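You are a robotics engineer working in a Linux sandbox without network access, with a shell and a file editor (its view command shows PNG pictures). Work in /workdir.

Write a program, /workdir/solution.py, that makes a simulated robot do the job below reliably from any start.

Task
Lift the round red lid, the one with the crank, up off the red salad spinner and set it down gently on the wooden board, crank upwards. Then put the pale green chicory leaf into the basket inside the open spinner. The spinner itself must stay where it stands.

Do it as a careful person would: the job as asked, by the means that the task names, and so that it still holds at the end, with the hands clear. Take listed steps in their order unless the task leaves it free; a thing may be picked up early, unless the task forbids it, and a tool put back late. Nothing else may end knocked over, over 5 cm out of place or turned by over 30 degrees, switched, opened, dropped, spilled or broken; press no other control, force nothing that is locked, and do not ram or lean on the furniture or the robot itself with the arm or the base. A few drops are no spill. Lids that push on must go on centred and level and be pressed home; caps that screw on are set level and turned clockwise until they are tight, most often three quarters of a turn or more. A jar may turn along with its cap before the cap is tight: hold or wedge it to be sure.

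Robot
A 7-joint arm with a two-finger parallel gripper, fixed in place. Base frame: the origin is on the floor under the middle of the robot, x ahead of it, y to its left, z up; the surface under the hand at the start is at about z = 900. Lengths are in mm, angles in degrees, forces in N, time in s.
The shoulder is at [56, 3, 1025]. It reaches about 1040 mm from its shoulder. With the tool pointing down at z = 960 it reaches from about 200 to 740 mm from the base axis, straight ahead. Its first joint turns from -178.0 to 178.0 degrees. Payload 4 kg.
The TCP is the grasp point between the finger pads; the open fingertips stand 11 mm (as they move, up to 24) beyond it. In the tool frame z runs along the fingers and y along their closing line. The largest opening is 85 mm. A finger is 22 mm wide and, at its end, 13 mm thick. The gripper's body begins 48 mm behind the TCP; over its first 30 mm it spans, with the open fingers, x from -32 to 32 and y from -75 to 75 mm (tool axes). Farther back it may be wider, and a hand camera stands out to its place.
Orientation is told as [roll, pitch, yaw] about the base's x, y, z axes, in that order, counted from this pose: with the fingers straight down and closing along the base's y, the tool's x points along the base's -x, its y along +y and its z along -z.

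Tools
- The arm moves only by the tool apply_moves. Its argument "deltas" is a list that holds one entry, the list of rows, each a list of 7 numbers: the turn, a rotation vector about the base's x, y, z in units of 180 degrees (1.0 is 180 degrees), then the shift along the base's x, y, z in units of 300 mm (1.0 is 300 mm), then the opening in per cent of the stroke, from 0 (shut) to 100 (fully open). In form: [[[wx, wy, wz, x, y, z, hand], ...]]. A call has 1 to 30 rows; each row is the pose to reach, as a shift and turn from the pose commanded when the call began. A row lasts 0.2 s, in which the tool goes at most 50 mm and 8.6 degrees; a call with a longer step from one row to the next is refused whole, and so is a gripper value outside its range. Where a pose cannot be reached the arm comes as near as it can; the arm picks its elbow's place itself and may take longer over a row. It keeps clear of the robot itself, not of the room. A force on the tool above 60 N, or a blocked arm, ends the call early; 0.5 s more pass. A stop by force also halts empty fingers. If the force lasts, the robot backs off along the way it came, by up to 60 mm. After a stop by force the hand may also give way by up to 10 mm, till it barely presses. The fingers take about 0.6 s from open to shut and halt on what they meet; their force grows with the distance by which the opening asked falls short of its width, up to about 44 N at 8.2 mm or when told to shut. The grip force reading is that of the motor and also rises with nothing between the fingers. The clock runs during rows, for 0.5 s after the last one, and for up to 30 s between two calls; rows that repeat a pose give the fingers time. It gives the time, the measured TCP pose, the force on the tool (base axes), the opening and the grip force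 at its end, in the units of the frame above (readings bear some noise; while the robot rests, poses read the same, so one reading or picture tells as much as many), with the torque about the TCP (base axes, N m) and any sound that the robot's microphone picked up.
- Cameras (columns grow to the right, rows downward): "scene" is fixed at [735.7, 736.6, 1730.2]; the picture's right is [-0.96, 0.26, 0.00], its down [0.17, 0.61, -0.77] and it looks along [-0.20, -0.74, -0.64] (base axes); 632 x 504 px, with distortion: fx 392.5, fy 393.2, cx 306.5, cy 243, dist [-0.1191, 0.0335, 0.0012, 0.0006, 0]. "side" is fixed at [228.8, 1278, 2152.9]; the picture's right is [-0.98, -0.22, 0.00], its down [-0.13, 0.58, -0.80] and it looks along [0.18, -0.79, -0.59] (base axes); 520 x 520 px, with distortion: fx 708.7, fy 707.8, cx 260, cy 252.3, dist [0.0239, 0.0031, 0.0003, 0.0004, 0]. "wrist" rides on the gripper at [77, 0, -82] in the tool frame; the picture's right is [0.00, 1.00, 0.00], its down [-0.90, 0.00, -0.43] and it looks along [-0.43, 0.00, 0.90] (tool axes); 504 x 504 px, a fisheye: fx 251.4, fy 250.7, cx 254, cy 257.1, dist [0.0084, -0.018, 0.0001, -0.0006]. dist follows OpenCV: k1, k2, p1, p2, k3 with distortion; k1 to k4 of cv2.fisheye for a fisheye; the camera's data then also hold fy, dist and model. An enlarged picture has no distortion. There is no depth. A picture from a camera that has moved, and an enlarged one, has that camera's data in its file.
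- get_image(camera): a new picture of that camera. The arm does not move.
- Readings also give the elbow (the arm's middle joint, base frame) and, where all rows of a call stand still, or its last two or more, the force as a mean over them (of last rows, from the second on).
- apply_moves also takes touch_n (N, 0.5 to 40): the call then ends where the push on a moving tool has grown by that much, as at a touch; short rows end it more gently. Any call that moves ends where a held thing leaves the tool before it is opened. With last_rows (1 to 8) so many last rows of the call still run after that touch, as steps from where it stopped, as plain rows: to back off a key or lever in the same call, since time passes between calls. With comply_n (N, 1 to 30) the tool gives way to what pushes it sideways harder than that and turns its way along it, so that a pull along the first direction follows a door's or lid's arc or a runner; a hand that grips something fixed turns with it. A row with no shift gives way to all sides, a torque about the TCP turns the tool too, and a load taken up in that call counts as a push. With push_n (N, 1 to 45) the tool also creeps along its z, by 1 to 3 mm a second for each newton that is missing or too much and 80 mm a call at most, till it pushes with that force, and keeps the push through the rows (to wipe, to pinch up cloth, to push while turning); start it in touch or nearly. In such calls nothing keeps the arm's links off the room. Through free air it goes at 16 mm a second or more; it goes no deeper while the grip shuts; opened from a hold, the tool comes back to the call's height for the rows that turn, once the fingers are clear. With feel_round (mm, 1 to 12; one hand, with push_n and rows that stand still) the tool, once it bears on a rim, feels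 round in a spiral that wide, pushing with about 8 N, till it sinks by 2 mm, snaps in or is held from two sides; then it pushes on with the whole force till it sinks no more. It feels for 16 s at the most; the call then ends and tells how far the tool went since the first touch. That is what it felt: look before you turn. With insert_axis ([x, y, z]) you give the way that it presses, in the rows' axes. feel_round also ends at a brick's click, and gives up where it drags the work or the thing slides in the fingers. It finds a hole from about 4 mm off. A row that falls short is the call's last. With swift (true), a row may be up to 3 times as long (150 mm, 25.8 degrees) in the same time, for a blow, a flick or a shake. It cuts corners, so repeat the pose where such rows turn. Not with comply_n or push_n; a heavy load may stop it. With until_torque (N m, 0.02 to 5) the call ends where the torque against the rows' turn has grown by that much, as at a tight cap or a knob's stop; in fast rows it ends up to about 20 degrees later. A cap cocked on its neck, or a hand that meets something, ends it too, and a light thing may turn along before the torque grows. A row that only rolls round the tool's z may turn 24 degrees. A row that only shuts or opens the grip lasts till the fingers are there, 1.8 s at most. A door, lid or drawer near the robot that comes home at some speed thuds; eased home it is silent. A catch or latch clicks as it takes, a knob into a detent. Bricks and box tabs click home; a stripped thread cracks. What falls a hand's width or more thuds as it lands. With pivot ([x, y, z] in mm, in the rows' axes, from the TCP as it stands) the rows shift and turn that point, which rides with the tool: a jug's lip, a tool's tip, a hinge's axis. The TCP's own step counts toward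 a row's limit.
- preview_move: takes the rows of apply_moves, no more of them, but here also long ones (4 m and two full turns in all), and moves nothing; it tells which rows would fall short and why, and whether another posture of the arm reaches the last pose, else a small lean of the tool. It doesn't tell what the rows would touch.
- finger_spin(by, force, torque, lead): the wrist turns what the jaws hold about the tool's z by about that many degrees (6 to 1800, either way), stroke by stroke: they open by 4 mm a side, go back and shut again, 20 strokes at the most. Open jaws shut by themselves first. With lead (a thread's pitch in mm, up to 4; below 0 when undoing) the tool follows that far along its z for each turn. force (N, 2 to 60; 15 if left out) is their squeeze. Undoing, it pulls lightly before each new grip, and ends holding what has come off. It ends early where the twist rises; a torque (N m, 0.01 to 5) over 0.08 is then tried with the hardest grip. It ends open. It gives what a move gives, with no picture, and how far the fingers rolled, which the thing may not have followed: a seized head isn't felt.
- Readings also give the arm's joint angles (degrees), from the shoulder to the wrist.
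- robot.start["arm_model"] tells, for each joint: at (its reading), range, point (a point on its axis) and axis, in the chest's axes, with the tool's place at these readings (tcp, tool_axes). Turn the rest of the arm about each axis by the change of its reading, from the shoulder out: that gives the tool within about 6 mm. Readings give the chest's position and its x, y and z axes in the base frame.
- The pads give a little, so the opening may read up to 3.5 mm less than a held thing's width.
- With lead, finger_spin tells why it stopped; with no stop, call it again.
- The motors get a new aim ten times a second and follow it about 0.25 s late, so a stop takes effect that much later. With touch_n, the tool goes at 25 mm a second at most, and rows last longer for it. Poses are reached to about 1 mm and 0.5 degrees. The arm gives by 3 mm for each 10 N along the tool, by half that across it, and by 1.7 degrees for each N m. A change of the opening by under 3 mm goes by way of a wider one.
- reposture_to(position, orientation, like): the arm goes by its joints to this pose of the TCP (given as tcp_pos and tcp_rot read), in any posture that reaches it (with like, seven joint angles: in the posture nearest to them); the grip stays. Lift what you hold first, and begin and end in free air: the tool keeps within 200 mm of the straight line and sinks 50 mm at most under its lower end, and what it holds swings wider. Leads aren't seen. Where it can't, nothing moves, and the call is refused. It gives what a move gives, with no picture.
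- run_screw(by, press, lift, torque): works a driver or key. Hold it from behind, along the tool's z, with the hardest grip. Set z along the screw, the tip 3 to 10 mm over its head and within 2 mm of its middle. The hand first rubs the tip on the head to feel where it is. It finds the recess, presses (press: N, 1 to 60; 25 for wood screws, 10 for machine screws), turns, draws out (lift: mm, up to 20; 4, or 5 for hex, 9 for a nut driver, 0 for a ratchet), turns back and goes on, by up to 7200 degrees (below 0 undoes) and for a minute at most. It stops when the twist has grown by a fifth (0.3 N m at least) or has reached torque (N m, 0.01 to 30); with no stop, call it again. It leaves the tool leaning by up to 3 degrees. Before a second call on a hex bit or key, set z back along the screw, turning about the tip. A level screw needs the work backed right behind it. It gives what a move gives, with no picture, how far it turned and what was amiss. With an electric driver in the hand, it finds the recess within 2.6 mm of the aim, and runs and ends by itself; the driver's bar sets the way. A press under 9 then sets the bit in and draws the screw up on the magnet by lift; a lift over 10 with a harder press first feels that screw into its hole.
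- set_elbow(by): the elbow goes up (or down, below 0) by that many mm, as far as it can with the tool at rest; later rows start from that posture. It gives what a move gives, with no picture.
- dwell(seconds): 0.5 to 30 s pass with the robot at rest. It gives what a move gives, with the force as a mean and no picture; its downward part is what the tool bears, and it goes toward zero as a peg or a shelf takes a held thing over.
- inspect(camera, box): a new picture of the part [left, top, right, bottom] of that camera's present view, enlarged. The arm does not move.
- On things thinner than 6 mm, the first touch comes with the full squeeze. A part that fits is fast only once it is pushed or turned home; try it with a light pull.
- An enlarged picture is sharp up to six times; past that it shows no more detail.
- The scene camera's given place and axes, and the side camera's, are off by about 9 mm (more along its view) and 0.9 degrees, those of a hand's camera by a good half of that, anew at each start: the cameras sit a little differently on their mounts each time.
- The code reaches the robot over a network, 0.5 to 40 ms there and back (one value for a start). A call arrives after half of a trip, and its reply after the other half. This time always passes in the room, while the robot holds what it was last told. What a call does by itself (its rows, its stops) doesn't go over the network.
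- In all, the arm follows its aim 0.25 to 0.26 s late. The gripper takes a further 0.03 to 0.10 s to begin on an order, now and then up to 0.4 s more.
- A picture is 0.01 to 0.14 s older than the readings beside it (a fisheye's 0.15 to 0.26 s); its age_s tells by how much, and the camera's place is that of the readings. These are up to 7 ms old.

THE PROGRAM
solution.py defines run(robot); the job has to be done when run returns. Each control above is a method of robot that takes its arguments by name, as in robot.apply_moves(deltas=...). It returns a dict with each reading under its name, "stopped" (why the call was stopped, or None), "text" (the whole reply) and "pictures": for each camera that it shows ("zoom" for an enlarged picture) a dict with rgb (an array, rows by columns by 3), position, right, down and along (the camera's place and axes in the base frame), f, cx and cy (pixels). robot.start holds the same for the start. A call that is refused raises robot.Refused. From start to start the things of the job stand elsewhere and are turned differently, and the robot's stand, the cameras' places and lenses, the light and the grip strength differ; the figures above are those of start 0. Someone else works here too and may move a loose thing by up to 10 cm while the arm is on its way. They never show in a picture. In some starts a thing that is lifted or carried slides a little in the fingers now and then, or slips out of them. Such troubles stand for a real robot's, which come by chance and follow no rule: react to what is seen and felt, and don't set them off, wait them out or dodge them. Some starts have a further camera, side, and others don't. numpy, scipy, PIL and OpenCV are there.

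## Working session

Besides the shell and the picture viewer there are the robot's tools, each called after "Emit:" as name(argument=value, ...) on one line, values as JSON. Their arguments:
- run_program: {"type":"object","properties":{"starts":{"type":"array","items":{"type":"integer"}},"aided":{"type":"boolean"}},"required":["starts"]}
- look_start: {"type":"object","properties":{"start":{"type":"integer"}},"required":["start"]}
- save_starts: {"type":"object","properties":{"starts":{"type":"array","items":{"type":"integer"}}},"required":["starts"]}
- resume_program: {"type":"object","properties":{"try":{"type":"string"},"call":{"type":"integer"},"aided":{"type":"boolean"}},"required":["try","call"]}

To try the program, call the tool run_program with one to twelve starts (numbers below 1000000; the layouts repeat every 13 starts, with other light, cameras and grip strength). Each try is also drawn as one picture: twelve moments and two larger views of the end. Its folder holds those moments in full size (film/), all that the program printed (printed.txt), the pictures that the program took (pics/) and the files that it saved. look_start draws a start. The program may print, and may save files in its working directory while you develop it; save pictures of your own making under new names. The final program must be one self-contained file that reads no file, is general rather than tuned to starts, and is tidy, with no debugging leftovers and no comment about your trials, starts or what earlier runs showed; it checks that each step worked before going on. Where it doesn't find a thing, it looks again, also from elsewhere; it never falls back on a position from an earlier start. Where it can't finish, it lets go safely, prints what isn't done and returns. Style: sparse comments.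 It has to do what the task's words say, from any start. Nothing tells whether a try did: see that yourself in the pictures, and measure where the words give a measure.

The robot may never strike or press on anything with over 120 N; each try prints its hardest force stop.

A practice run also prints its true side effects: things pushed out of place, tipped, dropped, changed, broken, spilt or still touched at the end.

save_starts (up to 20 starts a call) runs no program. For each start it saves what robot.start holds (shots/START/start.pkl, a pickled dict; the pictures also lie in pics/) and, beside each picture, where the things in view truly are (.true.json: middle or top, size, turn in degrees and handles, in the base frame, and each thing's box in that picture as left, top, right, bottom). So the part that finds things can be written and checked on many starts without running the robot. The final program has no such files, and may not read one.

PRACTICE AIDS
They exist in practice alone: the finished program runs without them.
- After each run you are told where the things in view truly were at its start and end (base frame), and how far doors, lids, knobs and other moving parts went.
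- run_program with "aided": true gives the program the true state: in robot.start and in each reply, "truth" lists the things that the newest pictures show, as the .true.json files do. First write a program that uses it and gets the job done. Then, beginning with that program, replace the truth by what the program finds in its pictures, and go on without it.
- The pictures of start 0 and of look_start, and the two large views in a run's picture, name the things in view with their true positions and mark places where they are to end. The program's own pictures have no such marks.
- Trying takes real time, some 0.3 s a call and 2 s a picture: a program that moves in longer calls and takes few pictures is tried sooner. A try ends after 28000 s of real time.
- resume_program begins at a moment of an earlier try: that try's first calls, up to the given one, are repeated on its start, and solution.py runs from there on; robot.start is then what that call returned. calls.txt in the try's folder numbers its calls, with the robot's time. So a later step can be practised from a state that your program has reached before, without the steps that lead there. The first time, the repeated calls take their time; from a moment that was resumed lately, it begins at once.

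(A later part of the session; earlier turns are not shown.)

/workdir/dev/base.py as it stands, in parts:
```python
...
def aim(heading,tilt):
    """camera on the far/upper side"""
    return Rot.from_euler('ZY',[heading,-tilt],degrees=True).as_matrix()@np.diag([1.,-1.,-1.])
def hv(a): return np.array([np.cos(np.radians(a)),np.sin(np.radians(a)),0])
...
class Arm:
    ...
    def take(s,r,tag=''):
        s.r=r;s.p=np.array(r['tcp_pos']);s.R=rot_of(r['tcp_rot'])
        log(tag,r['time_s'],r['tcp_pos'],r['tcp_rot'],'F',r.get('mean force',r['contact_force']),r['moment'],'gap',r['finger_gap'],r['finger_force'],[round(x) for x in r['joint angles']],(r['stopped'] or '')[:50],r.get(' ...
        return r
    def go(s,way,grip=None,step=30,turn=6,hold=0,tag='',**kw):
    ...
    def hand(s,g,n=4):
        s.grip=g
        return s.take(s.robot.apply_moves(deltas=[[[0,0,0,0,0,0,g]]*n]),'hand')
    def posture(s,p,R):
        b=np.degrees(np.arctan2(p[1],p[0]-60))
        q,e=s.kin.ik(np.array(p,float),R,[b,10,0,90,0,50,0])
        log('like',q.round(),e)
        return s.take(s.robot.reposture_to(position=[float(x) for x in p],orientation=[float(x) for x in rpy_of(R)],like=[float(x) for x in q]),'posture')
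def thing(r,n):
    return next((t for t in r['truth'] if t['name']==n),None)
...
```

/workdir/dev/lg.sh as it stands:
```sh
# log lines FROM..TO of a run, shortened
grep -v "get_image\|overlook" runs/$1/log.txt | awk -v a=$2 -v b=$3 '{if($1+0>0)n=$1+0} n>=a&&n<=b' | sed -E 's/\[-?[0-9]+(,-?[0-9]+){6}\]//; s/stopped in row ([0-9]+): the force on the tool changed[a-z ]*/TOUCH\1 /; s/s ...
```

```bash
cd /workdir; for r in 012_start3 013_start4 014_start11 014_start6 015_start10 015_start5 015_start6 015_start7 015_start8 015_start9 021_start3 021_start8; do echo -n "$r: "; grep -E "gap 3[0-9]|LOST|left the" runs/$r/log.txt | awk '$1<36' | sed -E 's/^([0-9]+) [a-z_<]+ ([0-9.]+) .*Fz ([-0-9.]+) gap ([0-9.]+) ([0-9.]+).*rel \[ *([-0-9.]+) +([-0-9.]+) +([-0-9.]+) *\] (t[0-9]+)/\2s g\4 z\8 \9/' | cut -c1-60 | head -6 | tr '\n' '|'; echo; done; sh dev/lg.sh 021_start8 49 125 | grep -v "set_gap<l\|rise\|leaf_down\|leaf_in_b"
```

```text
012_start3: 
013_start4: 47.7s g33.7 z-55.4 t0|49.6s g33.7 z-55.7 t0|51.2s g33.7 z-55.7 t1|58.0s g33.7 z-55.3 t1|61.2s g33.7 z-54.6 t0|65.5s g33.7 z-55.3 t0|
014_start11: 40.7s g33.5 z-54.9 t0|43.2s g33.5 z-55.3 t0|44.7s g33.5 z-55.2 t1|49.3s g33.5 z-54.8 t0|52.1s g33.5 z-55. t1|57.6s g33.5 z-54.9 t0|
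014_start6: 42.6s g33.9 z-55. t0|44.3s g33.9 z-55.5 t0|23 hover_lid<move_lid 46.9 [695.8, -298.2, 1286.2] Fz 0.5 ga|32 set_gap<release<let_go 59.6 [635.3, -311.1, 1301.6] Fz -0|33 shift<release 61.1 [624.6, -314.3, 1342.9] Fz 0.04 gap 39|34 rise<let_go 62.2 [624.6, -314.4, 1342.8] Fz 0.05 gap 39.9|
015_start10: 41.2s g33.6 z-55. t0|42.9s g33.6 z-54.4 t0|44.4s g33.3 z-58.8 t6|48.9s g32.6 z-61.9 t8|51.7s g32.6 z-61.1 t8|56.3s g32.6 z-62.9 t0|
015_start5: 40.7s g33.9 z-54.6 t0|42.4s g33.9 z-54.5 t0|44.0s g33.9 z-55.1 t0|48.5s g33.9 z-54.5 t1|52.0s g33.9 z-54.9 t1|57.4s g33.9 z-54.5 t0|
015_start6: 43.0s g34.2 z-55.5 t0|44.9s g33.9 z-55.6 t0|46.4s g33.9 z-57.1 t2|51.0s g33.9 z-57. t2|53.9s g32.9 z-58.5 t7|58.8s g32.8 z-59.5 t0|
015_start7: 41.2s g33.5 z-54.9 t0|43.7s g33.5 z-54.7 t0|45.3s g33.5 z-55.4 t0|49.9s g33.5 z-55. t0|52.6s g33.5 z-54.6 t1|58.1s g33.5 z-54.7 t0|
015_start8: 41.5s g33.8 z-54.8 t0|43.2s g33.8 z-54.5 t0|44.8s g33.8 z-54.3 t0|49.3s g33.8 z-54.4 t1|52.2s g33.4 z-57.4 t5|57.3s g33.4 z-57.3 t0|
015_start9: 39.1s g33.3 z-54.9 t0|40.9s g33.3 z-54.8 t0|43.2s g33.3 z-54.9 t0|47.8s g33.3 z-54.8 t1|50.5s g33.3 z-54.7 t1|56.1s g33.3 z-54.6 t0|
021_start3: 37.6s g33.7 z-55. t0|40.1s g33.7 z-54.9 t0|41.6s g33.7 z-54.9 t0|46.1s g33.7 z-55.4 t0|49.1s g33.7 z-55.4 t1|54.5s g33.7 z-54.9 t0|
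021_start8: 39.3s g33.8 z-54.7 t0|41.0s g33.8 z-55. t0|42.6s g33.8 z-54.8 t0|47.1s g33.8 z-54.7 t1|50.0s g33.4 z-54.3 t1|55.3s g33.4 z-54.4 t0|
49 feel_down 103.6 [402.7,34.2,919.7] Fz -0.9 gap 56.4 0.1 TOUCH14 [-7.7 -6.2 -12.7] t1
50 shift 104.7 [402.9,35.1,923.4] Fz -0.06 gap 56.4 0.1 rel [-7.9 -7.1 -16.4] t1
 > find_leaf [398.1 29.7 912.3] h-135 s0.81 err [3.1 1.7 0.3]
 > leaf_offside 0.29999999999999893
52 settle 106.2 [402.9,35.1,923.2] Fz -0.04 gap 56.4 0.0 rel [-7.9 -7.1 -16.2] t1
53 settle 107.3 [403.6,34.5,923.1] Fz 0.08 gap 56.4 0.1 rel [-8.6 -6.5 -16.1] t1
54 set_gap 108.9 [403.6,34.5,923.1] Fz 0.16 gap 45.2 0.0 rel [-8.6 -6.5 -16.1] t1
55 set_gap 110.2 [403.6,34.5,923.1] Fz 0.09 gap 41.4 0.1 rel [-7.6 -7.5 -16.1] t10
56 set_gap 111.5 [403.6,34.6,923.2] Fz 0.34 gap 39.0 5.2 rel [-7.6 -7.6 -16.2] t10
57 set_gap 113.0 [403.6,34.6,923.4] Fz 0.53 gap 38.8 38.1 rel [-7.6 -7.6 -16.4] t10
58 carry_leaf 114.6 [403.3,33.9,1046.2] Fz 0.5 gap 33.4 1.0 LOST5 
59 let_go 120.8 [404.5,33.3,940.8] Fz 0.9 gap 30.5 0.9 TOUCH29 [-0.5 -5.3 -28.8] t36
60 retreat<leave 122.8 [403.2,33.3,1035.3] Fz 0.46 gap 30.5 0.1 
 > find_leaf [411.6 31.3 912. ] h-146 s0.87 err [8.6 3.3 -4. ]
76 reach_for_leaf 157.8 [417.6,34.4,1200.0] Fz -0.51 gap 85.3 0.1 
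77 approach 163.2 [417.9,34.7,1091.8] Fz -0.31 gap 85.3 0.1 
 > find_leaf [406.1 30.5 912. ] h-146 s0.91 err [3.1 2.5 -4. ]
79 approach 169.1 [413.3,34.0,1002.2] Fz -0.2 gap 85.3 0.1 
 > find_leaf [406.5 29.6 934. ] h-146 s0.85 err [3.5 1.6 18. ]
82 approach 175.1 [413.3,33.6,978.0] Fz 0.01 gap 24.4 0.0 rel [-10.3 -5.6 -67. ] t14
83 feel_down<level_leaf 180.7 [413.4,32.5,944.9] Fz 1.0 gap 24.4 0.2 TOUCH25 [-10.4 -4.5 -33.9] t12
84 shift<level_leaf 183.2 [412.4,33.2,959.5] Fz -0.04 gap 24.4 0.2 rel [-9.4 -5.2 -48.5] t13
85 level_leaf 184.5 [412.2,33.8,1002.9] Fz 0.46 gap 24.4 0.2 
 > find_leaf [405.1 29.8 912. ] h-146 s0.87 err [2.1 1.8 -4. ]
88 set_gap 188.5 [412.2,33.8,1002.9] Fz -0.11 gap 56.6 0.1 
89 approach 192.1 [410.6,35.4,937.5] Fz 0.08 gap 56.6 0.1 rel [-7.6 -7.4 -26.5] t13
90 feel_down 195.3 [410.9,34.3,919.6] Fz 0.1 gap 56.6 0.1 TOUCH14 [-7.9 -6.3 -8.6] t13
91 shift 196.4 [410.2,34.7,924.0] Fz -0.41 gap 56.6 0.1 rel [-7.2 -6.7 -13. ] t13
 > find_leaf [406. 29.9 912.2] h-146 s0.78 err [3. 1.9 -3.8]
 > leaf_offside 0.3000000000000007
93 settle 197.9 [410.9,34.2,923.7] Fz -0.01 gap 56.6 0.1 rel [-7.9 -6.2 -12.7] t13
94 settle 199.0 [411.7,33.6,923.7] Fz 0.01 gap 56.6 0.1 rel [-8.7 -5.6 -12.7] t13
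95 settle 200.1 [411.7,33.6,923.8] Fz 0.3 gap 56.6 0.0 rel [-8.7 -5.6 -12.8] t13
96 settle 201.3 [411.7,33.6,923.8] Fz 0.08 gap 56.6 0.0 rel [-8.7 -5.6 -12.8] t13
97 settle 202.4 [411.7,33.6,923.8] Fz -0.07 gap 56.6 0.1 rel [-8.7 -5.6 -12.8] t13
98 settle 203.5 [411.7,33.6,923.8] Fz 0.05 gap 56.6 0.0 rel [-8.7 -5.6 -12.8] t13
99 settle 204.6 [411.7,33.6,923.8] Fz 0.08 gap 56.6 0.0 rel [-8.7 -5.6 -12.8] t13
100 settle 205.8 [411.7,33.6,923.8] Fz 0.06 gap 56.6 0.0 rel [-8.7 -5.6 -12.8] t13
101 settle 206.9 [411.7,33.6,923.8] Fz 0.19 gap 56.6 0.0 rel [-8.7 -5.6 -12.8] t13
102 settle 208.0 [411.7,33.6,923.8] Fz -0.18 gap 56.6 0.1 rel [-8.7 -5.6 -12.8] t13
103 settle 209.2 [411.7,33.6,923.8] Fz -0.17 gap 56.6 0.2 rel [-8.7 -5.6 -12.8] t13
104 settle 210.3 [411.7,33.6,923.8] Fz 0.13 gap 56.6 0.0 rel [-8.7 -5.6 -12.8] t13
105 settle 211.4 [411.7,33.6,923.8] Fz 0.04 gap 56.6 0.2 rel [-8.7 -5.6 -12.8] t13
106 set_gap 212.9 [411.3,33.7,923.6] Fz 0.05 gap 45.3 0.0 rel [-8.3 -5.7 -12.6] t13
107 set_gap 214.4 [411.2,33.6,923.6] Fz -0.11 gap 41.4 0.1 rel [-8.2 -5.6 -12.6] t13
108 set_gap 215.8 [411.3,33.6,923.7] Fz 0.1 gap 39.4 5.1 rel [-8.3 -5.6 -12.7] t13
109 set_gap 217.3 [411.2,33.6,923.9] Fz 0.64 gap 38.2 37.2 rel [-8.2 -5.6 -13.9] t13
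110 carry_leaf 223.2 [667.5,-281.8,1241.5] Fz 0.33 gap 37.2 26.3 rel [13.5 -5.2 -6.5] t21
 > find_open_tub [706. -300.1 900. ] h0 s0.78 err [-0. -2.1 0. ]
112 move_leaf 226.4 [701.3,-297.3,1039.5] Fz -0.01 gap 37.2 27.2 rel [11.7 -4.7 -10.5] t18
113 approach 230.1 [701.7,-297.4,970.4] Fz 0.24 gap 37.2 25.9 rel [10.3 -3.6 -11.4] t20
114 move_leaf 231.5 [701.6,-296.5,964.9] Fz 0.2 gap 29.9 0.1 LOST5 [11.4 1.5 -33.9] t179
115 retreat<leave 235.6 [670.0,-283.2,1240.4] Fz 0.28 gap 29.9 0.2 
```

```bash
cd /workdir; sed -n 20,26p runs/021_start9/calls.txt | cut -c1-200; grep -n "camera_offset" runs/021_start*/log.txt runs/015_start*/log.txt; sed -n '/^19 /,/^23 /p' runs/021_start9/log.txt; ls runs/021_start9/film runs/021_start8/pics | tr '\n' ' '
```

```text
20 38.7 s apply_moves
21 40.4 s apply_moves
22 40.4 s get_image
23 44.6 s apply_moves
24 46.2 s apply_moves
25 47.3 s apply_moves
26 49.3 s apply_moves
runs/021_start3/log.txt:7:  > camera_offset [1.25 1.25 5.5 ]
runs/021_start8/log.txt:7:  > camera_offset [-3.25 -0.75 -9.  ]
runs/021_start9/log.txt:7:  > camera_offset [ 3.25 -0.5  -0.25]
runs/015_start10/log.txt:7:  > camera_offset [ 0.75 -1.25 -1.25]
runs/015_start5/log.txt:7:  > camera_offset [-1.25  4.25 -6.  ]
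runs/015_start6/log.txt:7:  > camera_offset [-4.25  1.    0.25]
runs/015_start7/log.txt:7:  > camera_offset [-10.75  -0.75  10.25]
runs/015_start8/log.txt:7:  > camera_offset [-3.5 -1.  -8.5]
runs/015_start9/log.txt:7:  > camera_offset [ 3.25 -0.75 -0.5 ]
19 set_gap<grip_lid<move_lid 37.0 [730.7, -265.2, 1237.8] Fz 2.05 gap 33.4 33.8 [-59,31,-30,79,-75,38,101]    rel [  9.3   2.2 -54.8] t0
20 shift<grip_lid 38.7 [730.5, -265.9, 1249.3] Fz -7.67 gap 33.4 33.8 [-58,30,-29,78,-72,39,97]    rel [  9.5   1.9 -55.3] t0
21 move_lid<attempt 40.4 [730.1, -266.2, 1287.3] Fz -7.23 gap 33.3 33.2 [-56,28,-26,72,-67,42,87]    rel [  4.9   0.2 -57.3] t6
22 get_image scene
  > find_board [630.1 188.9 922. ] h45 s0.97  err [ -1.9 -12.1   0. ]
23 hover_lid<move_lid 44.6 [628.5, 192.1, 1293.7] Fz 0.1 gap 0.0 26.8 [-42,8,-47,99,-83,33,98] stopped in row 18: the held thing left the tool; the command  
runs/021_start8/pics: 000_scene.json 000_scene.png 000_side.json 000_side.png 000_wrist.json 000_wrist.png 007_wrist.json 007_wrist.png 008_wrist.json 008_wrist.png 009_wrist.json 009_wrist.png 010_scene.json 010_scene.png 011_side.json 011_side.png 012_wrist.json 012_wrist.png 015_wrist.json 015_wrist.png 017_wrist.json 017_wrist.png 026_scene.json 026_scene.png 028_scene.json 028_scene.png 030_scene.json 030_scene.png 044_wrist.json 044_wrist.png 045_scene.json 045_scene.png 048_wrist.json 048_wrist.png 053_wrist.json 053_wrist.png 056_wrist.json 056_wrist.png 062_wrist.json 062_wrist.png 084_wrist.json 084_wrist.png 086_wrist.json 086_wrist.png 089_wrist.json 089_wrist.png 092_wrist.json 092_wrist.png 096_wrist.json 096_wrist.png 099_wrist.json 099_wrist.png 107_wrist.json 107_wrist.png 113_wrist.json 113_wrist.png 134_wrist.json 134_wrist.png 148_wrist.json 148_wrist.png  runs/021_start9/film: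 00_0s.png 01_33s.png 02_51s.png 03_72s.png 04_82s.png 05_104s.png 06_146s.png 07_183s.png 08_232s.png 09_272s.png 10_338s.png 11_411s.png 
```

```bash
cd /workdir; cat > /tmp/t.py <<'E'
import sys,glob;sys.path.insert(0,'dev')
from base import load
from vis import *
from PIL import Image
a=Image.open('runs/021_start8/pics/062_wrist.png').crop((170,240,340,360)).resize((1020,720),Image.BICUBIC)
b=Image.open('runs/021_start8/pics/017_wrist.png').crop((190,140,320,360)).resize((425,720),Image.BICUBIC)
W=Image.new('RGB',(1445,720));W.paste(a,(0,0));W.paste(b,(1020,0));W=W.point(lambda x:255*(x/255)**.6);W.save('pics/m.png')
E
python3 /tmp/t.py
```

```text
(no output)
```

View /workdir/pics/m.png

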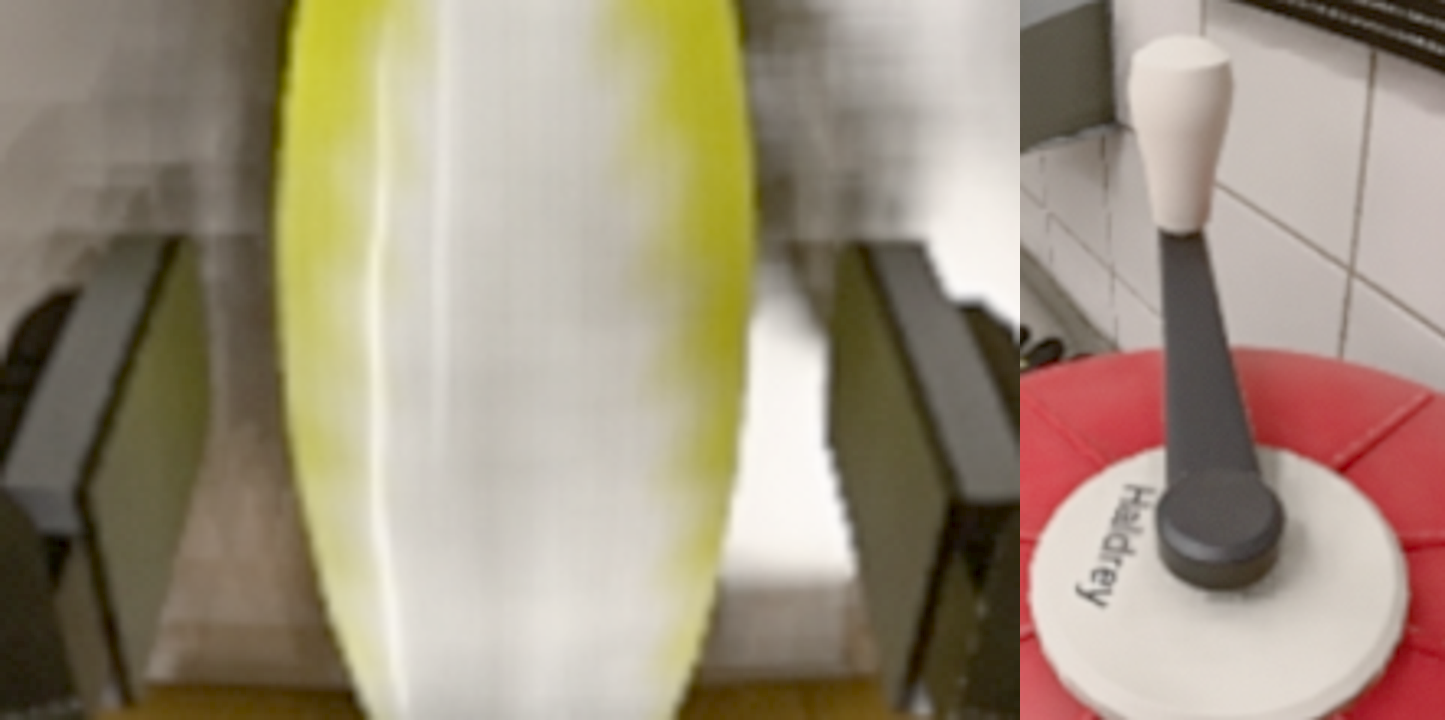

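```bash
cd /workdir; cat > dev/e11.py <<'E'
def run(robot):
    a=Arm(robot);a.grip=0
    p0,R0_=a.p,a.R
    p1=np.array([625,211,1287.]);R1=aim(46,77)
    w=Rot.from_matrix(R1@R0_.T).as_rotvec()
    for i in range(1,13):
        s=i/12
        r=a.go([(p0+(p1-p0)*s,Rot.from_rotvec(w*s).as_matrix()@R0_)],step=30)
        t=thing(r,'spinner lid')
        print(r['time_s'],r['finger_gap'],r['finger_force'],r['contact_force'][2],(np.array(r['moment'])@a.R).round(2),t and (((np.array(t['centre'])-a.p)@aim(18+28*s,0)).round(1),t['tilt']),(r['stopped'] or '')[:40])
        if r['stopped']:break
E
cat dev/base.py dev/e11.py > solution.py
```

```text
(no output)
```

Emit:
resume_program(try="021_start9", call=21, aided=true)

```text
start 9: the program ran to its end; ended at 49 s after 8 calls; force stops 0; side effects: cream spatula was pushed out of place; black scoop was pushed out of place; worn spatula was pushed out of place; spinner lid was dropped, not set down; picture: runs/022_start9/film.png
truly, at the start (base frame, mm): spinner lid middle [740.0, -264.0, 1183.0], turned -141.0 degrees; board top [632.0, 201.0, 922.0], turned -135.0 degrees; chicory leaf middle [431.0, 63.0, 907.0], turned -135.0 degrees; flat slicer frame middle [343.0, -168.0, 917.0], turned -94.0 degrees; spiral slicer frame middle [499.0, -164.0, 980.0], turned -90.0 degrees; slicer crank middle [494.0, -234.0, 1004.0], turned to 0.0 degrees (shut 0.0, open 360.0); slicer carriage middle [494.0, -235.0, 951.0], slid to 0.0 (shut 0.0, open 95.0); left stacking bar middle [214.0, -319.0, 988.0], turned to -0.0 degrees (shut 0.0, open 175.0); black tamper middle [162.0, -311.0, 1055.0], turned -135.0 degrees; narrow plating ring middle [132.0, -255.0, 929.0], turned -135.0 degrees;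 shallow pull-out bin middle [444.0, -41.0, 748.0], slid to 0.0 (shut 0.0, open 220.0); wooden board middle [632.0, 201.0, 911.0], turned -135.0 degrees; deep pull-out bin middle [534.0, 48.0, 736.0], slid to 0.0 (shut 0.0, open 220.0); red nozzle case middle [149.0, -357.0, 943.0], turned -135.0 degrees; steel pudding mould middle [81.0, -296.0, 935.0], turned -135.0 degrees; piping nozzle middle [81.0, -296.0, 929.0], turned -135.0 degrees
truly, at the end (base frame, mm): spinner lid middle [656.0, 104.0, 996.0], turned -105.0 degrees; board top [632.0, 201.0, 922.0], turned -135.0 degrees; chicory leaf middle [431.0, 63.0, 907.0], turned -135.0 degrees; spinner crank middle [671.0, 209.0, 1066.0], turned to 20.4 degrees (shut 0.0, open 360.0); handled box grater middle [820.0, -83.0, 1003.0], turned 154.0 degrees; black scoop middle [860.0, 14.0, 994.0], turned -17.0 degrees; worn spatula middle [871.0, -61.0, 979.0], turned -25.0 degrees; wooden board middle [632.0, 201.0, 911.0], turned -135.0 degrees; tall box grater middle [912.0, -136.0, 999.0], turned 150.0 degrees; spinner basket middle [741.0, -263.0, 1005.0], turned to -0.0 degrees (shut 0.0, open 360.0); salad spinner middle [741.0, -263.0, 1031.0], turned -135.0 degrees; slicer crank middle [491.0, -237.0, 1004.0], turned to 0.2 degrees (shut 0.0, open 360.0)
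truly, parts that move: slicer crank turns from 0 (shut) to 360 (open) degrees: 0 at the start, 0 to 0.2 on the way, 0.2 at the end; slicer carriage slides from 0 (shut) to 95 (open) mm: 0 at the start, 0 to 0 on the way, 0 at the end; left stacking bar turns from 0 (shut) to 175 (open) degrees: -0 at the start, -0 to -0 on the way, -0 at the end; shallow pull-out bin slides from 0 (shut) to 220 (open) mm: 0 at the start, 0 to 0 on the way, 0 at the end; deep pull-out bin slides from 0 (shut) to 220 (open) mm: 0 at the start, 0 to 0 on the way, 0 at the end; spinner crank turns from 0 (shut) to 360 (open) degrees: -0 at the start, -0.5 to 20.4 on the way, 20.4 at the end; mill crank turns from 0 (shut) to 360 (open) degrees: -0 at the start, -0 to -0 on the way, -0 at the end; spinner basket turns from 0 (shut) to 360 (open) degrees: -0 at the start, -0 to -0 on the way, -0 at the end
41.8 33.5 33.9 -8.0 [ 0.04 -0.13 -0.03] (array([ 4.2,  1. , 58. ]), 6) 
42.7 32.7 33.5 -7.6 [ 0.01 -0.16  0.01] (array([ 3.4,  1.1, 61.2]), 8) 
43.6 32.7 33.8 -6.3 [-0.03 -0.2   0.01] (array([ 3.4,  0.2, 61.5]), 7) 
44.7 32.7 33.7 -6.7 [ 0.02 -0.22  0.  ] (array([ 3.2,  0.3, 61.8]), 8) 
45.6 32.7 33.4 -7.6 [ 0.02 -0.   -0.1 ] (array([ 2.6,  0. , 69.2]), 8) 
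46.7 32.7 33.4 -7.4 [ 0.   -0.12 -0.04] (array([ 1.6,  0.1, 73.2]), 9) 
47.6 32.7 33.4 -7.8 [ 0.03 -0.15 -0.06] (array([ 1.7,  0.3, 72.9]), 9) 
49.0 0.1 26.7 0.5 [-0.04  0.02  0.01] (array([ 27.9, -42. , 294.8]), 11) stopped in row 2: the held thing left th
```

```bash
cd /workdir; cat > dev/lx.py <<'E'
def tipl(g): return float(np.interp(g,[0,39,50,68,85],[24,22.5,20.8,16.7,11]))
class X(Arm):
    def leaf(s):
        t=thing(s.r,'chicory leaf');return np.array(t['centre'],float),t['yaw'],t['tilt']
    def rel(s):
        L,h,t=s.leaf();return f"rel {((L-s.p)@s.R).round(1).tolist()} z{L[2]} t{t} h{h} gap {s.r['finger_gap']} F{s.r['finger_force']} fz{s.r['contact_force'][2]}"
    def begin(s):
        s.go([(s.p+[0,0,60],s.R)])
        L=np.array(thing(s.robot.start,'chicory leaf')['centre'])
        s.posture(L+[0,0,200],aim(-135,0));s.robot.get_image(camera='wrist');s.hand(70)
    def gap(s,g): s.hand(g/.85)
    def at(s,along,left,z):
        L,h,t=s.leaf();P=L+along*hv(h)+left*hv(h+90);P[2]=z;return P
    def press(s,left,along=-7,g=0,n=1.0):
        """closed fingertips down at an offset; returns tip height"""
        h=s.leaf()[1];R=aim(h,0);P=s.at(along,left,955);s.gap(g)
        s.go([(P,R)],hold=2);s.go([(P-[0,0,35],R)],step=1.2,touch_n=n)
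        o=f"press left {left} along {along}: tip {s.p[2]-tipl(g):.1f} {s.rel()}"
        s.go([(P,R)],step=4,hold=2);print(o,'->',s.leaf())
    def shake(s,n=6):
        p,R=s.p,s.R;o=''
        for i in range(n):
            r=s.go([(p+[0,0,60 if i%2==0 else 15],R)],step=20,hold=1)
            if i in(0,n-1) or r['stopped']:o+='\n     '+s.rel()
            if r['stopped']:return o+' LOST'
        s.go([(p,R)],step=2,touch_n=2);return o
E
cat > dev/e12.py <<'E'
def run(robot):
    a=X(robot);a.begin()
    a.press(0)
    a.press(22)
    for along,clear in ((-7,-.3),(-35,0),(-48,0)):
        if a.leaf()[2]<10:a.press(22)
        h=a.leaf()[1];R=aim(h,0);P=a.at(along,0,935);a.gap(50)
        a.go([(P,R)],hold=2);a.go([(P-[0,0,25],R)],step=1.2,touch_n=1.5)
        P[2]=a.p[2]+1.9+clear
        a.go([(P,R)],hold=2)
        o=f'rim grip {along} z {a.p[2]}'
        for g in (42,38,34.5,31,27):
            a.gap(g);o+='\n   '+a.rel()
            if a.r['finger_force']>9:break
        print(o+a.shake());a.gap(50);a.go([(P+[0,0,40],R)],hold=2)
E
cat dev/base.py dev/lx.py dev/e12.py > solution.py
```

```text
(no output)
```

Emit:
run_program(starts=[5], aided=true)

```text
start 5: the program ran to its end; ended at 87 s after 54 calls; force stops 0; side effects: none; picture: runs/023_start5/film.png
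truly, at the start (base frame, mm): spinner lid middle [740.0, -264.0, 1183.0], turned -141.0 degrees; board top [632.0, 201.0, 922.0], turned -135.0 degrees; chicory leaf middle [431.0, 63.0, 907.0], turned -135.0 degrees; flat slicer frame middle [343.0, -168.0, 917.0], turned -94.0 degrees; spiral slicer frame middle [499.0, -164.0, 980.0], turned -90.0 degrees; slicer crank middle [494.0, -234.0, 1004.0], turned to 0.0 degrees (shut 0.0, open 360.0); slicer carriage middle [494.0, -235.0, 951.0], slid to 0.0 (shut 0.0, open 95.0); left stacking bar middle [214.0, -319.0, 988.0], turned to -0.0 degrees (shut 0.0, open 175.0); black tamper middle [162.0, -311.0, 1055.0], turned -135.0 degrees; narrow plating ring middle [132.0, -255.0, 929.0], turned -135.0 degrees; shallow pull-out bin middle [444.0, -41.0, 748.0], slid to 0.0 (shut 0.0, open 220.0); wooden board middle [632.0, 201.0, 911.0], turned -135.0 degrees; deep pull-out bin middle [534.0, 48.0, 736.0], slid to 0.0 (shut 0.0, open 220.0); red nozzle case middle [149.0, -357.0, 943.0], turned -135.0 degrees; steel pudding mould middle [81.0, -296.0, 935.0], turned -135.0 degrees; piping nozzle middle [81.0, -296.0, 929.0], turned -135.0 degrees
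truly, at the end (base frame, mm): spinner lid middle [740.0, -264.0, 1183.0], turned -141.0 degrees; board top [632.0, 201.0, 922.0], turned -135.0 degrees; chicory leaf middle [434.0, 54.0, 906.0], turned -142.0 degrees; wooden board middle [632.0, 201.0, 911.0], turned -135.0 degrees; spiral slicer frame middle [499.0, -164.0, 980.0], turned -90.0 degrees; deep pull-out bin middle [534.0, 48.0, 736.0], slid to 0.0 (shut 0.0, open 220.0); shallow pull-out bin middle [444.0, -41.0, 748.0], slid to 0.0 (shut 0.0, open 220.0); flat slicer frame middle [343.0, -168.0, 917.0], turned -94.0 degrees; slicer carriage middle [494.0, -235.0, 951.0], slid to 0.0 (shut 0.0, open 95.0); slicer crank middle [494.0, -234.0, 1004.0], turned to 0.0 degrees (shut 0.0, open 360.0); handled box grater middle [820.0, -82.0, 1003.0], turned 153.0 degrees; black scoop middle [833.0, -21.0, 980.0], turned -24.0 degrees; utensil drawer middle [802.0, 269.0, 731.0], slid to 0.0 (shut 0.0, open 380.0); worn spatula middle [866.0, -70.0, 995.0], turned -28.0 degrees; salad spinner middle [741.0, -263.0, 1031.0], turned -135.0 degrees
truly, parts that move: slicer crank turns from 0 (shut) to 360 (open) degrees: 0 at the start, 0 to 0 on the way, 0 at the end; slicer carriage slides from 0 (shut) to 95 (open) mm: 0 at the start, 0 to 0 on the way, 0 at the end; left stacking bar turns from 0 (shut) to 175 (open) degrees: -0 at the start, -0 to -0 on the way, -0 at the end; shallow pull-out bin slides from 0 (shut) to 220 (open) mm: 0 at the start, 0 to 0 on the way, 0 at the end; deep pull-out bin slides from 0 (shut) to 220 (open) mm: 0 at the start, 0 to 0 on the way, 0 at the end; utensil drawer slides from 0 (shut) to 380 (open) mm: 0 at the start, 0 to 0 on the way, 0 at the end
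press left 0 along -7: tip 912.5 rel [7.0, 0.2, 29.5] z907.0 t1 h-135.0 gap 0.1 F21.6 fz0.2 -> (array([431.,  63., 907.]), -135.0, 1)
press left 22 along -7: tip 906.3 rel [8.4, 19.8, 24.3] z906.0 t27 h-133.0 gap 0.1 F25.7 fz0.0 -> (array([432.,  61., 906.]), -133.0, 24)
rim grip -7 z 922.2
   rel [7.7, -0.4, 16.2] z906.0 t24 h-133.0 gap 42.8 F0.1 fz0.4
   rel [7.7, 0.9, 16.6] z906.0 t24 h-133.0 gap 37.8 F0.1 fz1.2
   rel [8.5, 1.0, 17.2] z906.0 t27 h-132.0 gap 34.9 F1.4 fz3.2
   rel [8.2, 1.7, 18.1] z906.0 t30 h-134.0 gap 33.8 F0.5 fz-0.7
   rel [7.4, -0.4, 19.6] z907.0 t31 h-135.0 gap 29.1 F5.0 fz5.5
     rel [8.0, -2.1, 39.4] z906.0 t27 h-135.0 gap 26.8 F0.1 fz0.5 LOST
rim grip -35 z 923.2
   rel [35.3, 1.1, 17.1] z906.0 t27 h-135.0 gap 42.2 F0.0 fz0.5
   rel [35.3, 1.1, 17.1] z906.0 t27 h-135.0 gap 38.2 F0.1 fz0.2
   rel [35.3, 1.1, 17.2] z906.0 t27 h-135.0 gap 34.9 F0.0 fz0.2
   rel [35.6, 1.3, 17.4] z907.0 t29 h-134.0 gap 31.9 F1.5 fz1.8
   rel [36.8, 0.4, 15.1] z911.0 t42 h-131.0 gap 25.8 F3.2 fz5.8
     rel [35.0, -1.6, 38.2] z906.0 t24 h-137.0 gap 27.5 F0.1 fz2.6 LOST
rim grip -48 z 923.1
   rel [48.1, 0.8, 17.1] z906.0 t24 h-137.0 gap 42.4 F0.0 fz0.5
   rel [48.1, 0.8, 17.1] z906.0 t24 h-137.0 gap 38.3 F0.1 fz0.1
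   rel [48.1, 0.8, 17.3] z906.0 t24 h-137.0 gap 34.4 F0.1 fz-0.3
   rel [48.8, 1.5, 17.5] z906.0 t24 h-136.0 gap 31.7 F0.1 fz0.8
   rel [48.6, 0.1, 11.8] z912.0 t37 h-133.0 gap 26.6 F1.0 fz2.1
     rel [50.2, -0.9, 77.1] z906.0 t24 h-137.0 gap 26.5 F0.0 fz-1.0
     rel [50.2, 3.3, 30.7] z907.0 t21 h-139.0 gap 26.5 F0.0 fz-0.2
```

```bash
cd /workdir; cat > dev/e12.py <<'E'
def run(robot):
    a=X(robot);a.begin()
    for g,along,left,g2,n in ((16,-20,-1,None,2),(10,-20,-3,None,2),(20,-10,-1,8,2),(16,-30,2,None,2),(4,-10,-6,None,4),(16,-7,-3,None,4)):
        if a.leaf()[2]<10:
            h=a.leaf()[1];R=aim(h,0);P=a.at(-7,20,945);a.gap(0)
            a.go([(P,R)],hold=2);a.go([(P-[0,0,25],R)],step=1.5,touch_n=1);a.go([(P+[0,0,5],R)],step=8)
        t0=a.leaf()
        h=a.leaf()[1];R=aim(h,0);P=a.at(along,left,950);a.gap(g)
        a.go([(P,R)],hold=2);a.go([(P-[0,0,25],R)],step=1,touch_n=n)
        o=f"g{g} al{along} le{left} from t{t0[2]}: tip {a.p[2]-tipl(g):.1f} {a.rel()}"
        if g2 is not None:a.gap(g2);o+='\n    '+a.rel()
        a.go([(a.p+[0,0,4],a.R)],step=.5,hold=2);a.go([(P,R)],step=8);print(o,'->',a.leaf())
E
cat dev/base.py dev/lx.py dev/e12.py > solution.py
```

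```text
(no output)
```

Emit:
run_program(starts=[5], aided=true)

```text
start 5: the program ran to its end; ended at 80 s after 43 calls; force stops 0; side effects: none; picture: runs/024_start5/film.png
truly, at the start (base frame, mm): spinner lid middle [740.0, -264.0, 1183.0], turned -141.0 degrees; board top [632.0, 201.0, 922.0], turned -135.0 degrees; chicory leaf middle [431.0, 63.0, 907.0], turned -135.0 degrees; flat slicer frame middle [343.0, -168.0, 917.0], turned -94.0 degrees; spiral slicer frame middle [499.0, -164.0, 980.0], turned -90.0 degrees; slicer crank middle [494.0, -234.0, 1004.0], turned to 0.0 degrees (shut 0.0, open 360.0); slicer carriage middle [494.0, -235.0, 951.0], slid to 0.0 (shut 0.0, open 95.0); left stacking bar middle [214.0, -319.0, 988.0], turned to -0.0 degrees (shut 0.0, open 175.0); black tamper middle [162.0, -311.0, 1055.0], turned -135.0 degrees; narrow plating ring middle [132.0, -255.0, 929.0], turned -135.0 degrees; shallow pull-out bin middle [444.0, -41.0, 748.0], slid to 0.0 (shut 0.0, open 220.0); wooden board middle [632.0, 201.0, 911.0], turned -135.0 degrees; deep pull-out bin middle [534.0, 48.0, 736.0], slid to 0.0 (shut 0.0, open 220.0); red nozzle case middle [149.0, -357.0, 943.0], turned -135.0 degrees; steel pudding mould middle [81.0, -296.0, 935.0], turned -135.0 degrees; piping nozzle middle [81.0, -296.0, 929.0], turned -135.0 degrees
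truly, at the end (base frame, mm): spinner lid middle [740.0, -264.0, 1183.0], turned -141.0 degrees; board top [632.0, 201.0, 922.0], turned -135.0 degrees; chicory leaf middle [433.0, 61.0, 907.0], turned -134.0 degrees; spiral slicer frame middle [499.0, -164.0, 980.0], turned -90.0 degrees; shallow pull-out bin middle [444.0, -41.0, 748.0], slid to 0.0 (shut 0.0, open 220.0); deep pull-out bin middle [534.0, 48.0, 736.0], slid to 0.0 (shut 0.0, open 220.0); wooden board middle [632.0, 201.0, 911.0], turned -135.0 degrees; flat slicer frame middle [343.0, -168.0, 917.0], turned -94.0 degrees; slicer carriage middle [494.0, -235.0, 951.0], slid to 0.0 (shut 0.0, open 95.0); slicer crank middle [494.0, -234.0, 1004.0], turned to 0.0 degrees (shut 0.0, open 360.0); handled box grater middle [820.0, -82.0, 1003.0], turned 153.0 degrees; left stacking bar middle [214.0, -319.0, 988.0], turned to -0.0 degrees (shut 0.0, open 175.0)
truly, parts that move: slicer crank turns from 0 (shut) to 360 (open) degrees: 0 at the start, 0 to 0 on the way, 0 at the end; slicer carriage slides from 0 (shut) to 95 (open) mm: 0 at the start, 0 to 0 on the way, 0 at the end; left stacking bar turns from 0 (shut) to 175 (open) degrees: -0 at the start, -0 to -0 on the way, -0 at the end; shallow pull-out bin slides from 0 (shut) to 220 (open) mm: 0 at the start, 0 to 0 on the way, 0 at the end; deep pull-out bin slides from 0 (shut) to 220 (open) mm: 0 at the start, 0 to 0 on the way, 0 at the end; utensil drawer slides from 0 (shut) to 380 (open) mm: 0 at the start, 0 to 0 on the way, 0 at the end
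g16 al-20 le-1 from t24: tip 912.5 rel [21.4, 2.6, 28.9] z907.0 t5 h-136.0 gap 16.0 F0.6 fz0.8 -> (array([432.,  61., 906.]), -134.0, 24)
g10 al-20 le-3 from t24: tip 912.6 rel [19.4, 0.5, 29.2] z907.0 t6 h-136.0 gap 10.0 F0.1 fz0.3 -> (array([432.,  61., 906.]), -134.0, 24)
g20 al-10 le-1 from t24: tip 912.9 rel [10.0, 0.6, 29.1] z907.0 t3 h-135.0 gap 20.1 F0.0 fz-0.2
    rel [10.0, -0.8, 29.5] z907.0 t2 h-137.0 gap 7.9 F0.2 fz0.2 -> (array([434.,  59., 906.]), -133.0, 24)
g16 al-30 le2 from t24: tip 912.1 rel [29.2, 4.4, 28.6] z907.0 t7 h-135.0 gap 16.0 F0.2 fz0.7 -> (array([434.,  59., 906.]), -133.0, 24)
g4 al-10 le-6 from t24: tip 912.8 rel [10.0, -1.6, 29.6] z907.0 t2 h-135.0 gap 2.4 F0.0 fz0.7 -> (array([432.,  61., 907.]), -135.0, 7)
g16 al-7 le-3 from t24: tip 913.0 rel [8.1, -3.2, 29.4] z907.0 t3 h-133.0 gap 15.9 F0.1 fz-0.4 -> (array([433.,  61., 907.]), -134.0, 6)
```

```bash
cd /workdir; cat > dev/e12.py <<'E'
def run(robot):
    a=X(robot);a.begin()
    for g,along,left,n in ((16,-7,0,4),(16,-7,3,4),(16,-7,-3,4),(8,-7,0,4),(8,-7,3,4),(16,0,1,8),(16,-15,1,8),(22,-7,1,4),(16,8,1,4)):
        if a.leaf()[2]<10:
            h=a.leaf()[1];R=aim(h,0);P=a.at(-7,20,945);a.gap(0)
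            a.go([(P,R)],hold=2);a.go([(P-[0,0,25],R)],step=1.5,touch_n=1);a.go([(P+[0,0,5],R)],step=8)
        t0=a.leaf()
        h=a.leaf()[1];R=aim(h,0);P=a.at(along,left,950);a.gap(g)
        a.go([(P,R)],hold=2);a.go([(P-[0,0,25],R)],step=1,touch_n=2)
        a.take(robot.apply_moves(deltas=[[[0,0,0,0,0,0,a.grip]]*6],push_n=n))
        o=f"g{g} al{along} le{left} from t{t0[2]}: tip {a.p[2]-tipl(g):.1f} {a.rel()}"
        a.take(robot.apply_moves(deltas=[[[0,0,0,0,0,z/300,a.grip] for z in (.5,1,1.5,2,2.5,3,4,6,10,15)]]))
        print(o,'->',a.leaf()[1:])
E
cat dev/base.py dev/lx.py dev/e12.py > solution.py
```

```text
(no output)
```

Emit:
run_program(starts=[5], aided=true)

```text
start 5: the program ran to its end; ended at 120 s after 61 calls; force stops 0; side effects: none; picture: runs/025_start5/film.png
truly, at the start (base frame, mm): spinner lid middle [740.0, -264.0, 1183.0], turned -141.0 degrees; board top [632.0, 201.0, 922.0], turned -135.0 degrees; chicory leaf middle [431.0, 63.0, 907.0], turned -135.0 degrees; flat slicer frame middle [343.0, -168.0, 917.0], turned -94.0 degrees; spiral slicer frame middle [499.0, -164.0, 980.0], turned -90.0 degrees; slicer crank middle [494.0, -234.0, 1004.0], turned to 0.0 degrees (shut 0.0, open 360.0); slicer carriage middle [494.0, -235.0, 951.0], slid to 0.0 (shut 0.0, open 95.0); left stacking bar middle [214.0, -319.0, 988.0], turned to -0.0 degrees (shut 0.0, open 175.0); black tamper middle [162.0, -311.0, 1055.0], turned -135.0 degrees; narrow plating ring middle [132.0, -255.0, 929.0], turned -135.0 degrees; shallow pull-out bin middle [444.0, -41.0, 748.0], slid to 0.0 (shut 0.0, open 220.0); wooden board middle [632.0, 201.0, 911.0], turned -135.0 degrees; deep pull-out bin middle [534.0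, 48.0, 736.0], slid to 0.0 (shut 0.0, open 220.0); red nozzle case middle [149.0, -357.0, 943.0], turned -135.0 degrees; steel pudding mould middle [81.0, -296.0, 935.0], turned -135.0 degrees; piping nozzle middle [81.0, -296.0, 929.0], turned -135.0 degrees
truly, at the end (base frame, mm): spinner lid middle [740.0, -264.0, 1183.0], turned -141.0 degrees; board top [632.0, 201.0, 922.0], turned -135.0 degrees; chicory leaf middle [434.0, 57.0, 906.0], turned -130.0 degrees; spiral slicer frame middle [499.0, -164.0, 980.0], turned -90.0 degrees; shallow pull-out bin middle [444.0, -41.0, 748.0], slid to 0.0 (shut 0.0, open 220.0); deep pull-out bin middle [534.0, 48.0, 736.0], slid to 0.0 (shut 0.0, open 220.0); flat slicer frame middle [343.0, -168.0, 917.0], turned -94.0 degrees; wooden board middle [632.0, 201.0, 911.0], turned -135.0 degrees; slicer carriage middle [494.0, -235.0, 951.0], slid to 0.0 (shut 0.0, open 95.0); slicer crank middle [494.0, -234.0, 1004.0], turned to 0.0 degrees (shut 0.0, open 360.0); handled box grater middle [820.0, -82.0, 1003.0], turned 153.0 degrees; left stacking bar middle [214.0, -319.0, 988.0], turned to -0.0 degrees (shut 0.0, open 175.0); salad spinner middle [741.0, -263.0, 1031.0], turned -135.0 degrees
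truly, parts that move: slicer crank turns from 0 (shut) to 360 (open) degrees: 0 at the start, 0 to 0 on the way, 0 at the end; slicer carriage slides from 0 (shut) to 95 (open) mm: 0 at the start, 0 to 0 on the way, 0 at the end; left stacking bar turns from 0 (shut) to 175 (open) degrees: -0 at the start, -0 to -0 on the way, -0 at the end; shallow pull-out bin slides from 0 (shut) to 220 (open) mm: 0 at the start, 0 to 0 on the way, 0 at the end; deep pull-out bin slides from 0 (shut) to 220 (open) mm: 0 at the start, 0 to 0 on the way, 0 at the end
g16 al-7 le0 from t25: tip 912.7 rel [9.0, 3.6, 29.1] z907.0 t2 h-136.0 gap 16.1 F0.1 fz3.1 -> (-133.0, 24)
g16 al-7 le3 from t24: tip 912.4 rel [7.4, 7.2, 28.8] z907.0 t3 h-135.0 gap 16.1 F0.1 fz3.6 -> (-135.0, 5)
g16 al-7 le-3 from t25: tip 912.6 rel [8.4, -2.7, 29.0] z907.0 t2 h-135.0 gap 16.0 F0.1 fz4.6 -> (-133.0, 24)
g8 al-7 le0 from t24: tip 912.8 rel [7.2, 3.1, 29.5] z907.0 t2 h-135.0 gap 8.2 F0.2 fz5.7 -> (-133.0, 24)
g8 al-7 le3 from t24: tip 912.8 rel [6.6, 5.3, 29.5] z907.0 t1 h-135.0 gap 8.2 F0.1 fz4.0 -> (-135.0, 2)
g16 al0 le1 from t25: tip 912.4 rel [-0.9, 4.5, 28.8] z907.0 t2 h-135.0 gap 15.9 F0.1 fz8.3 -> (-133.0, 24)
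g16 al-15 le1 from t24: tip 912.4 rel [17.8, 4.8, 28.8] z907.0 t3 h-135.0 gap 15.9 F1.2 fz7.6 -> (-133.0, 24)
g22 al-7 le1 from t24: tip 912.1 rel [8.3, 1.8, 28.2] z907.0 t2 h-133.0 gap 22.0 F0.1 fz4.1 -> (-131.0, 24)
g16 al8 le1 from t24: tip 912.7 rel [-6.4, 2.8, 29.1] z907.0 t1 h-132.0 gap 15.8 F0.0 fz4.4 -> (-130.0, 24)
```

```bash
cd /workdir; cat > dev/e12.py <<'E'
def run(robot):
    a=X(robot);a.begin()
    for along,clear,rise in ((-7,0,0),(-7,1,0),(-15,0,3),(-7,2,2),(-25,.5,1)):
        t0=a.leaf()
        if t0[2]<10:
            h=a.leaf()[1];R=aim(h,0);P=a.at(-7,20,945);a.gap(0)
            a.go([(P,R)],hold=2);a.go([(P-[0,0,25],R)],step=1.5,touch_n=1);a.go([(P+[0,0,5],R)],step=8)
        h=a.leaf()[1];R=aim(h,0);P=a.at(along,0,950);a.gap(50)
        a.go([(P,R)],hold=2);a.go([(P-[0,0,20],R)],hold=2);a.go([(P-[0,0,35],R)],step=1.2,touch_n=1.5)
        z0=a.p[2]-tipl(50);P[2]=z0+tipl(38)+clear
        a.go([(P,R)],hold=2)
        o=f'along {along} clear {clear} rise {rise} from t{a.leaf()[2]} z {a.p[2]}';z=0
        for g in (38,33,28,23,18,5):
            dz=tipl(g)-tipl(38)+rise*(38-g)/33-z;z+=dz
            a.grip=g/.85;a.take(robot.apply_moves(deltas=[[[0,0,0,0,0,dz/300,a.grip]]*4]))
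            if g<38:o+='\n   '+a.rel()
        print(o+a.shake(4));a.gap(50);a.go([(P+[0,0,40],R)],hold=2)
E
cat dev/base.py dev/lx.py dev/e12.py > solution.py
```

```text
(no output)
```

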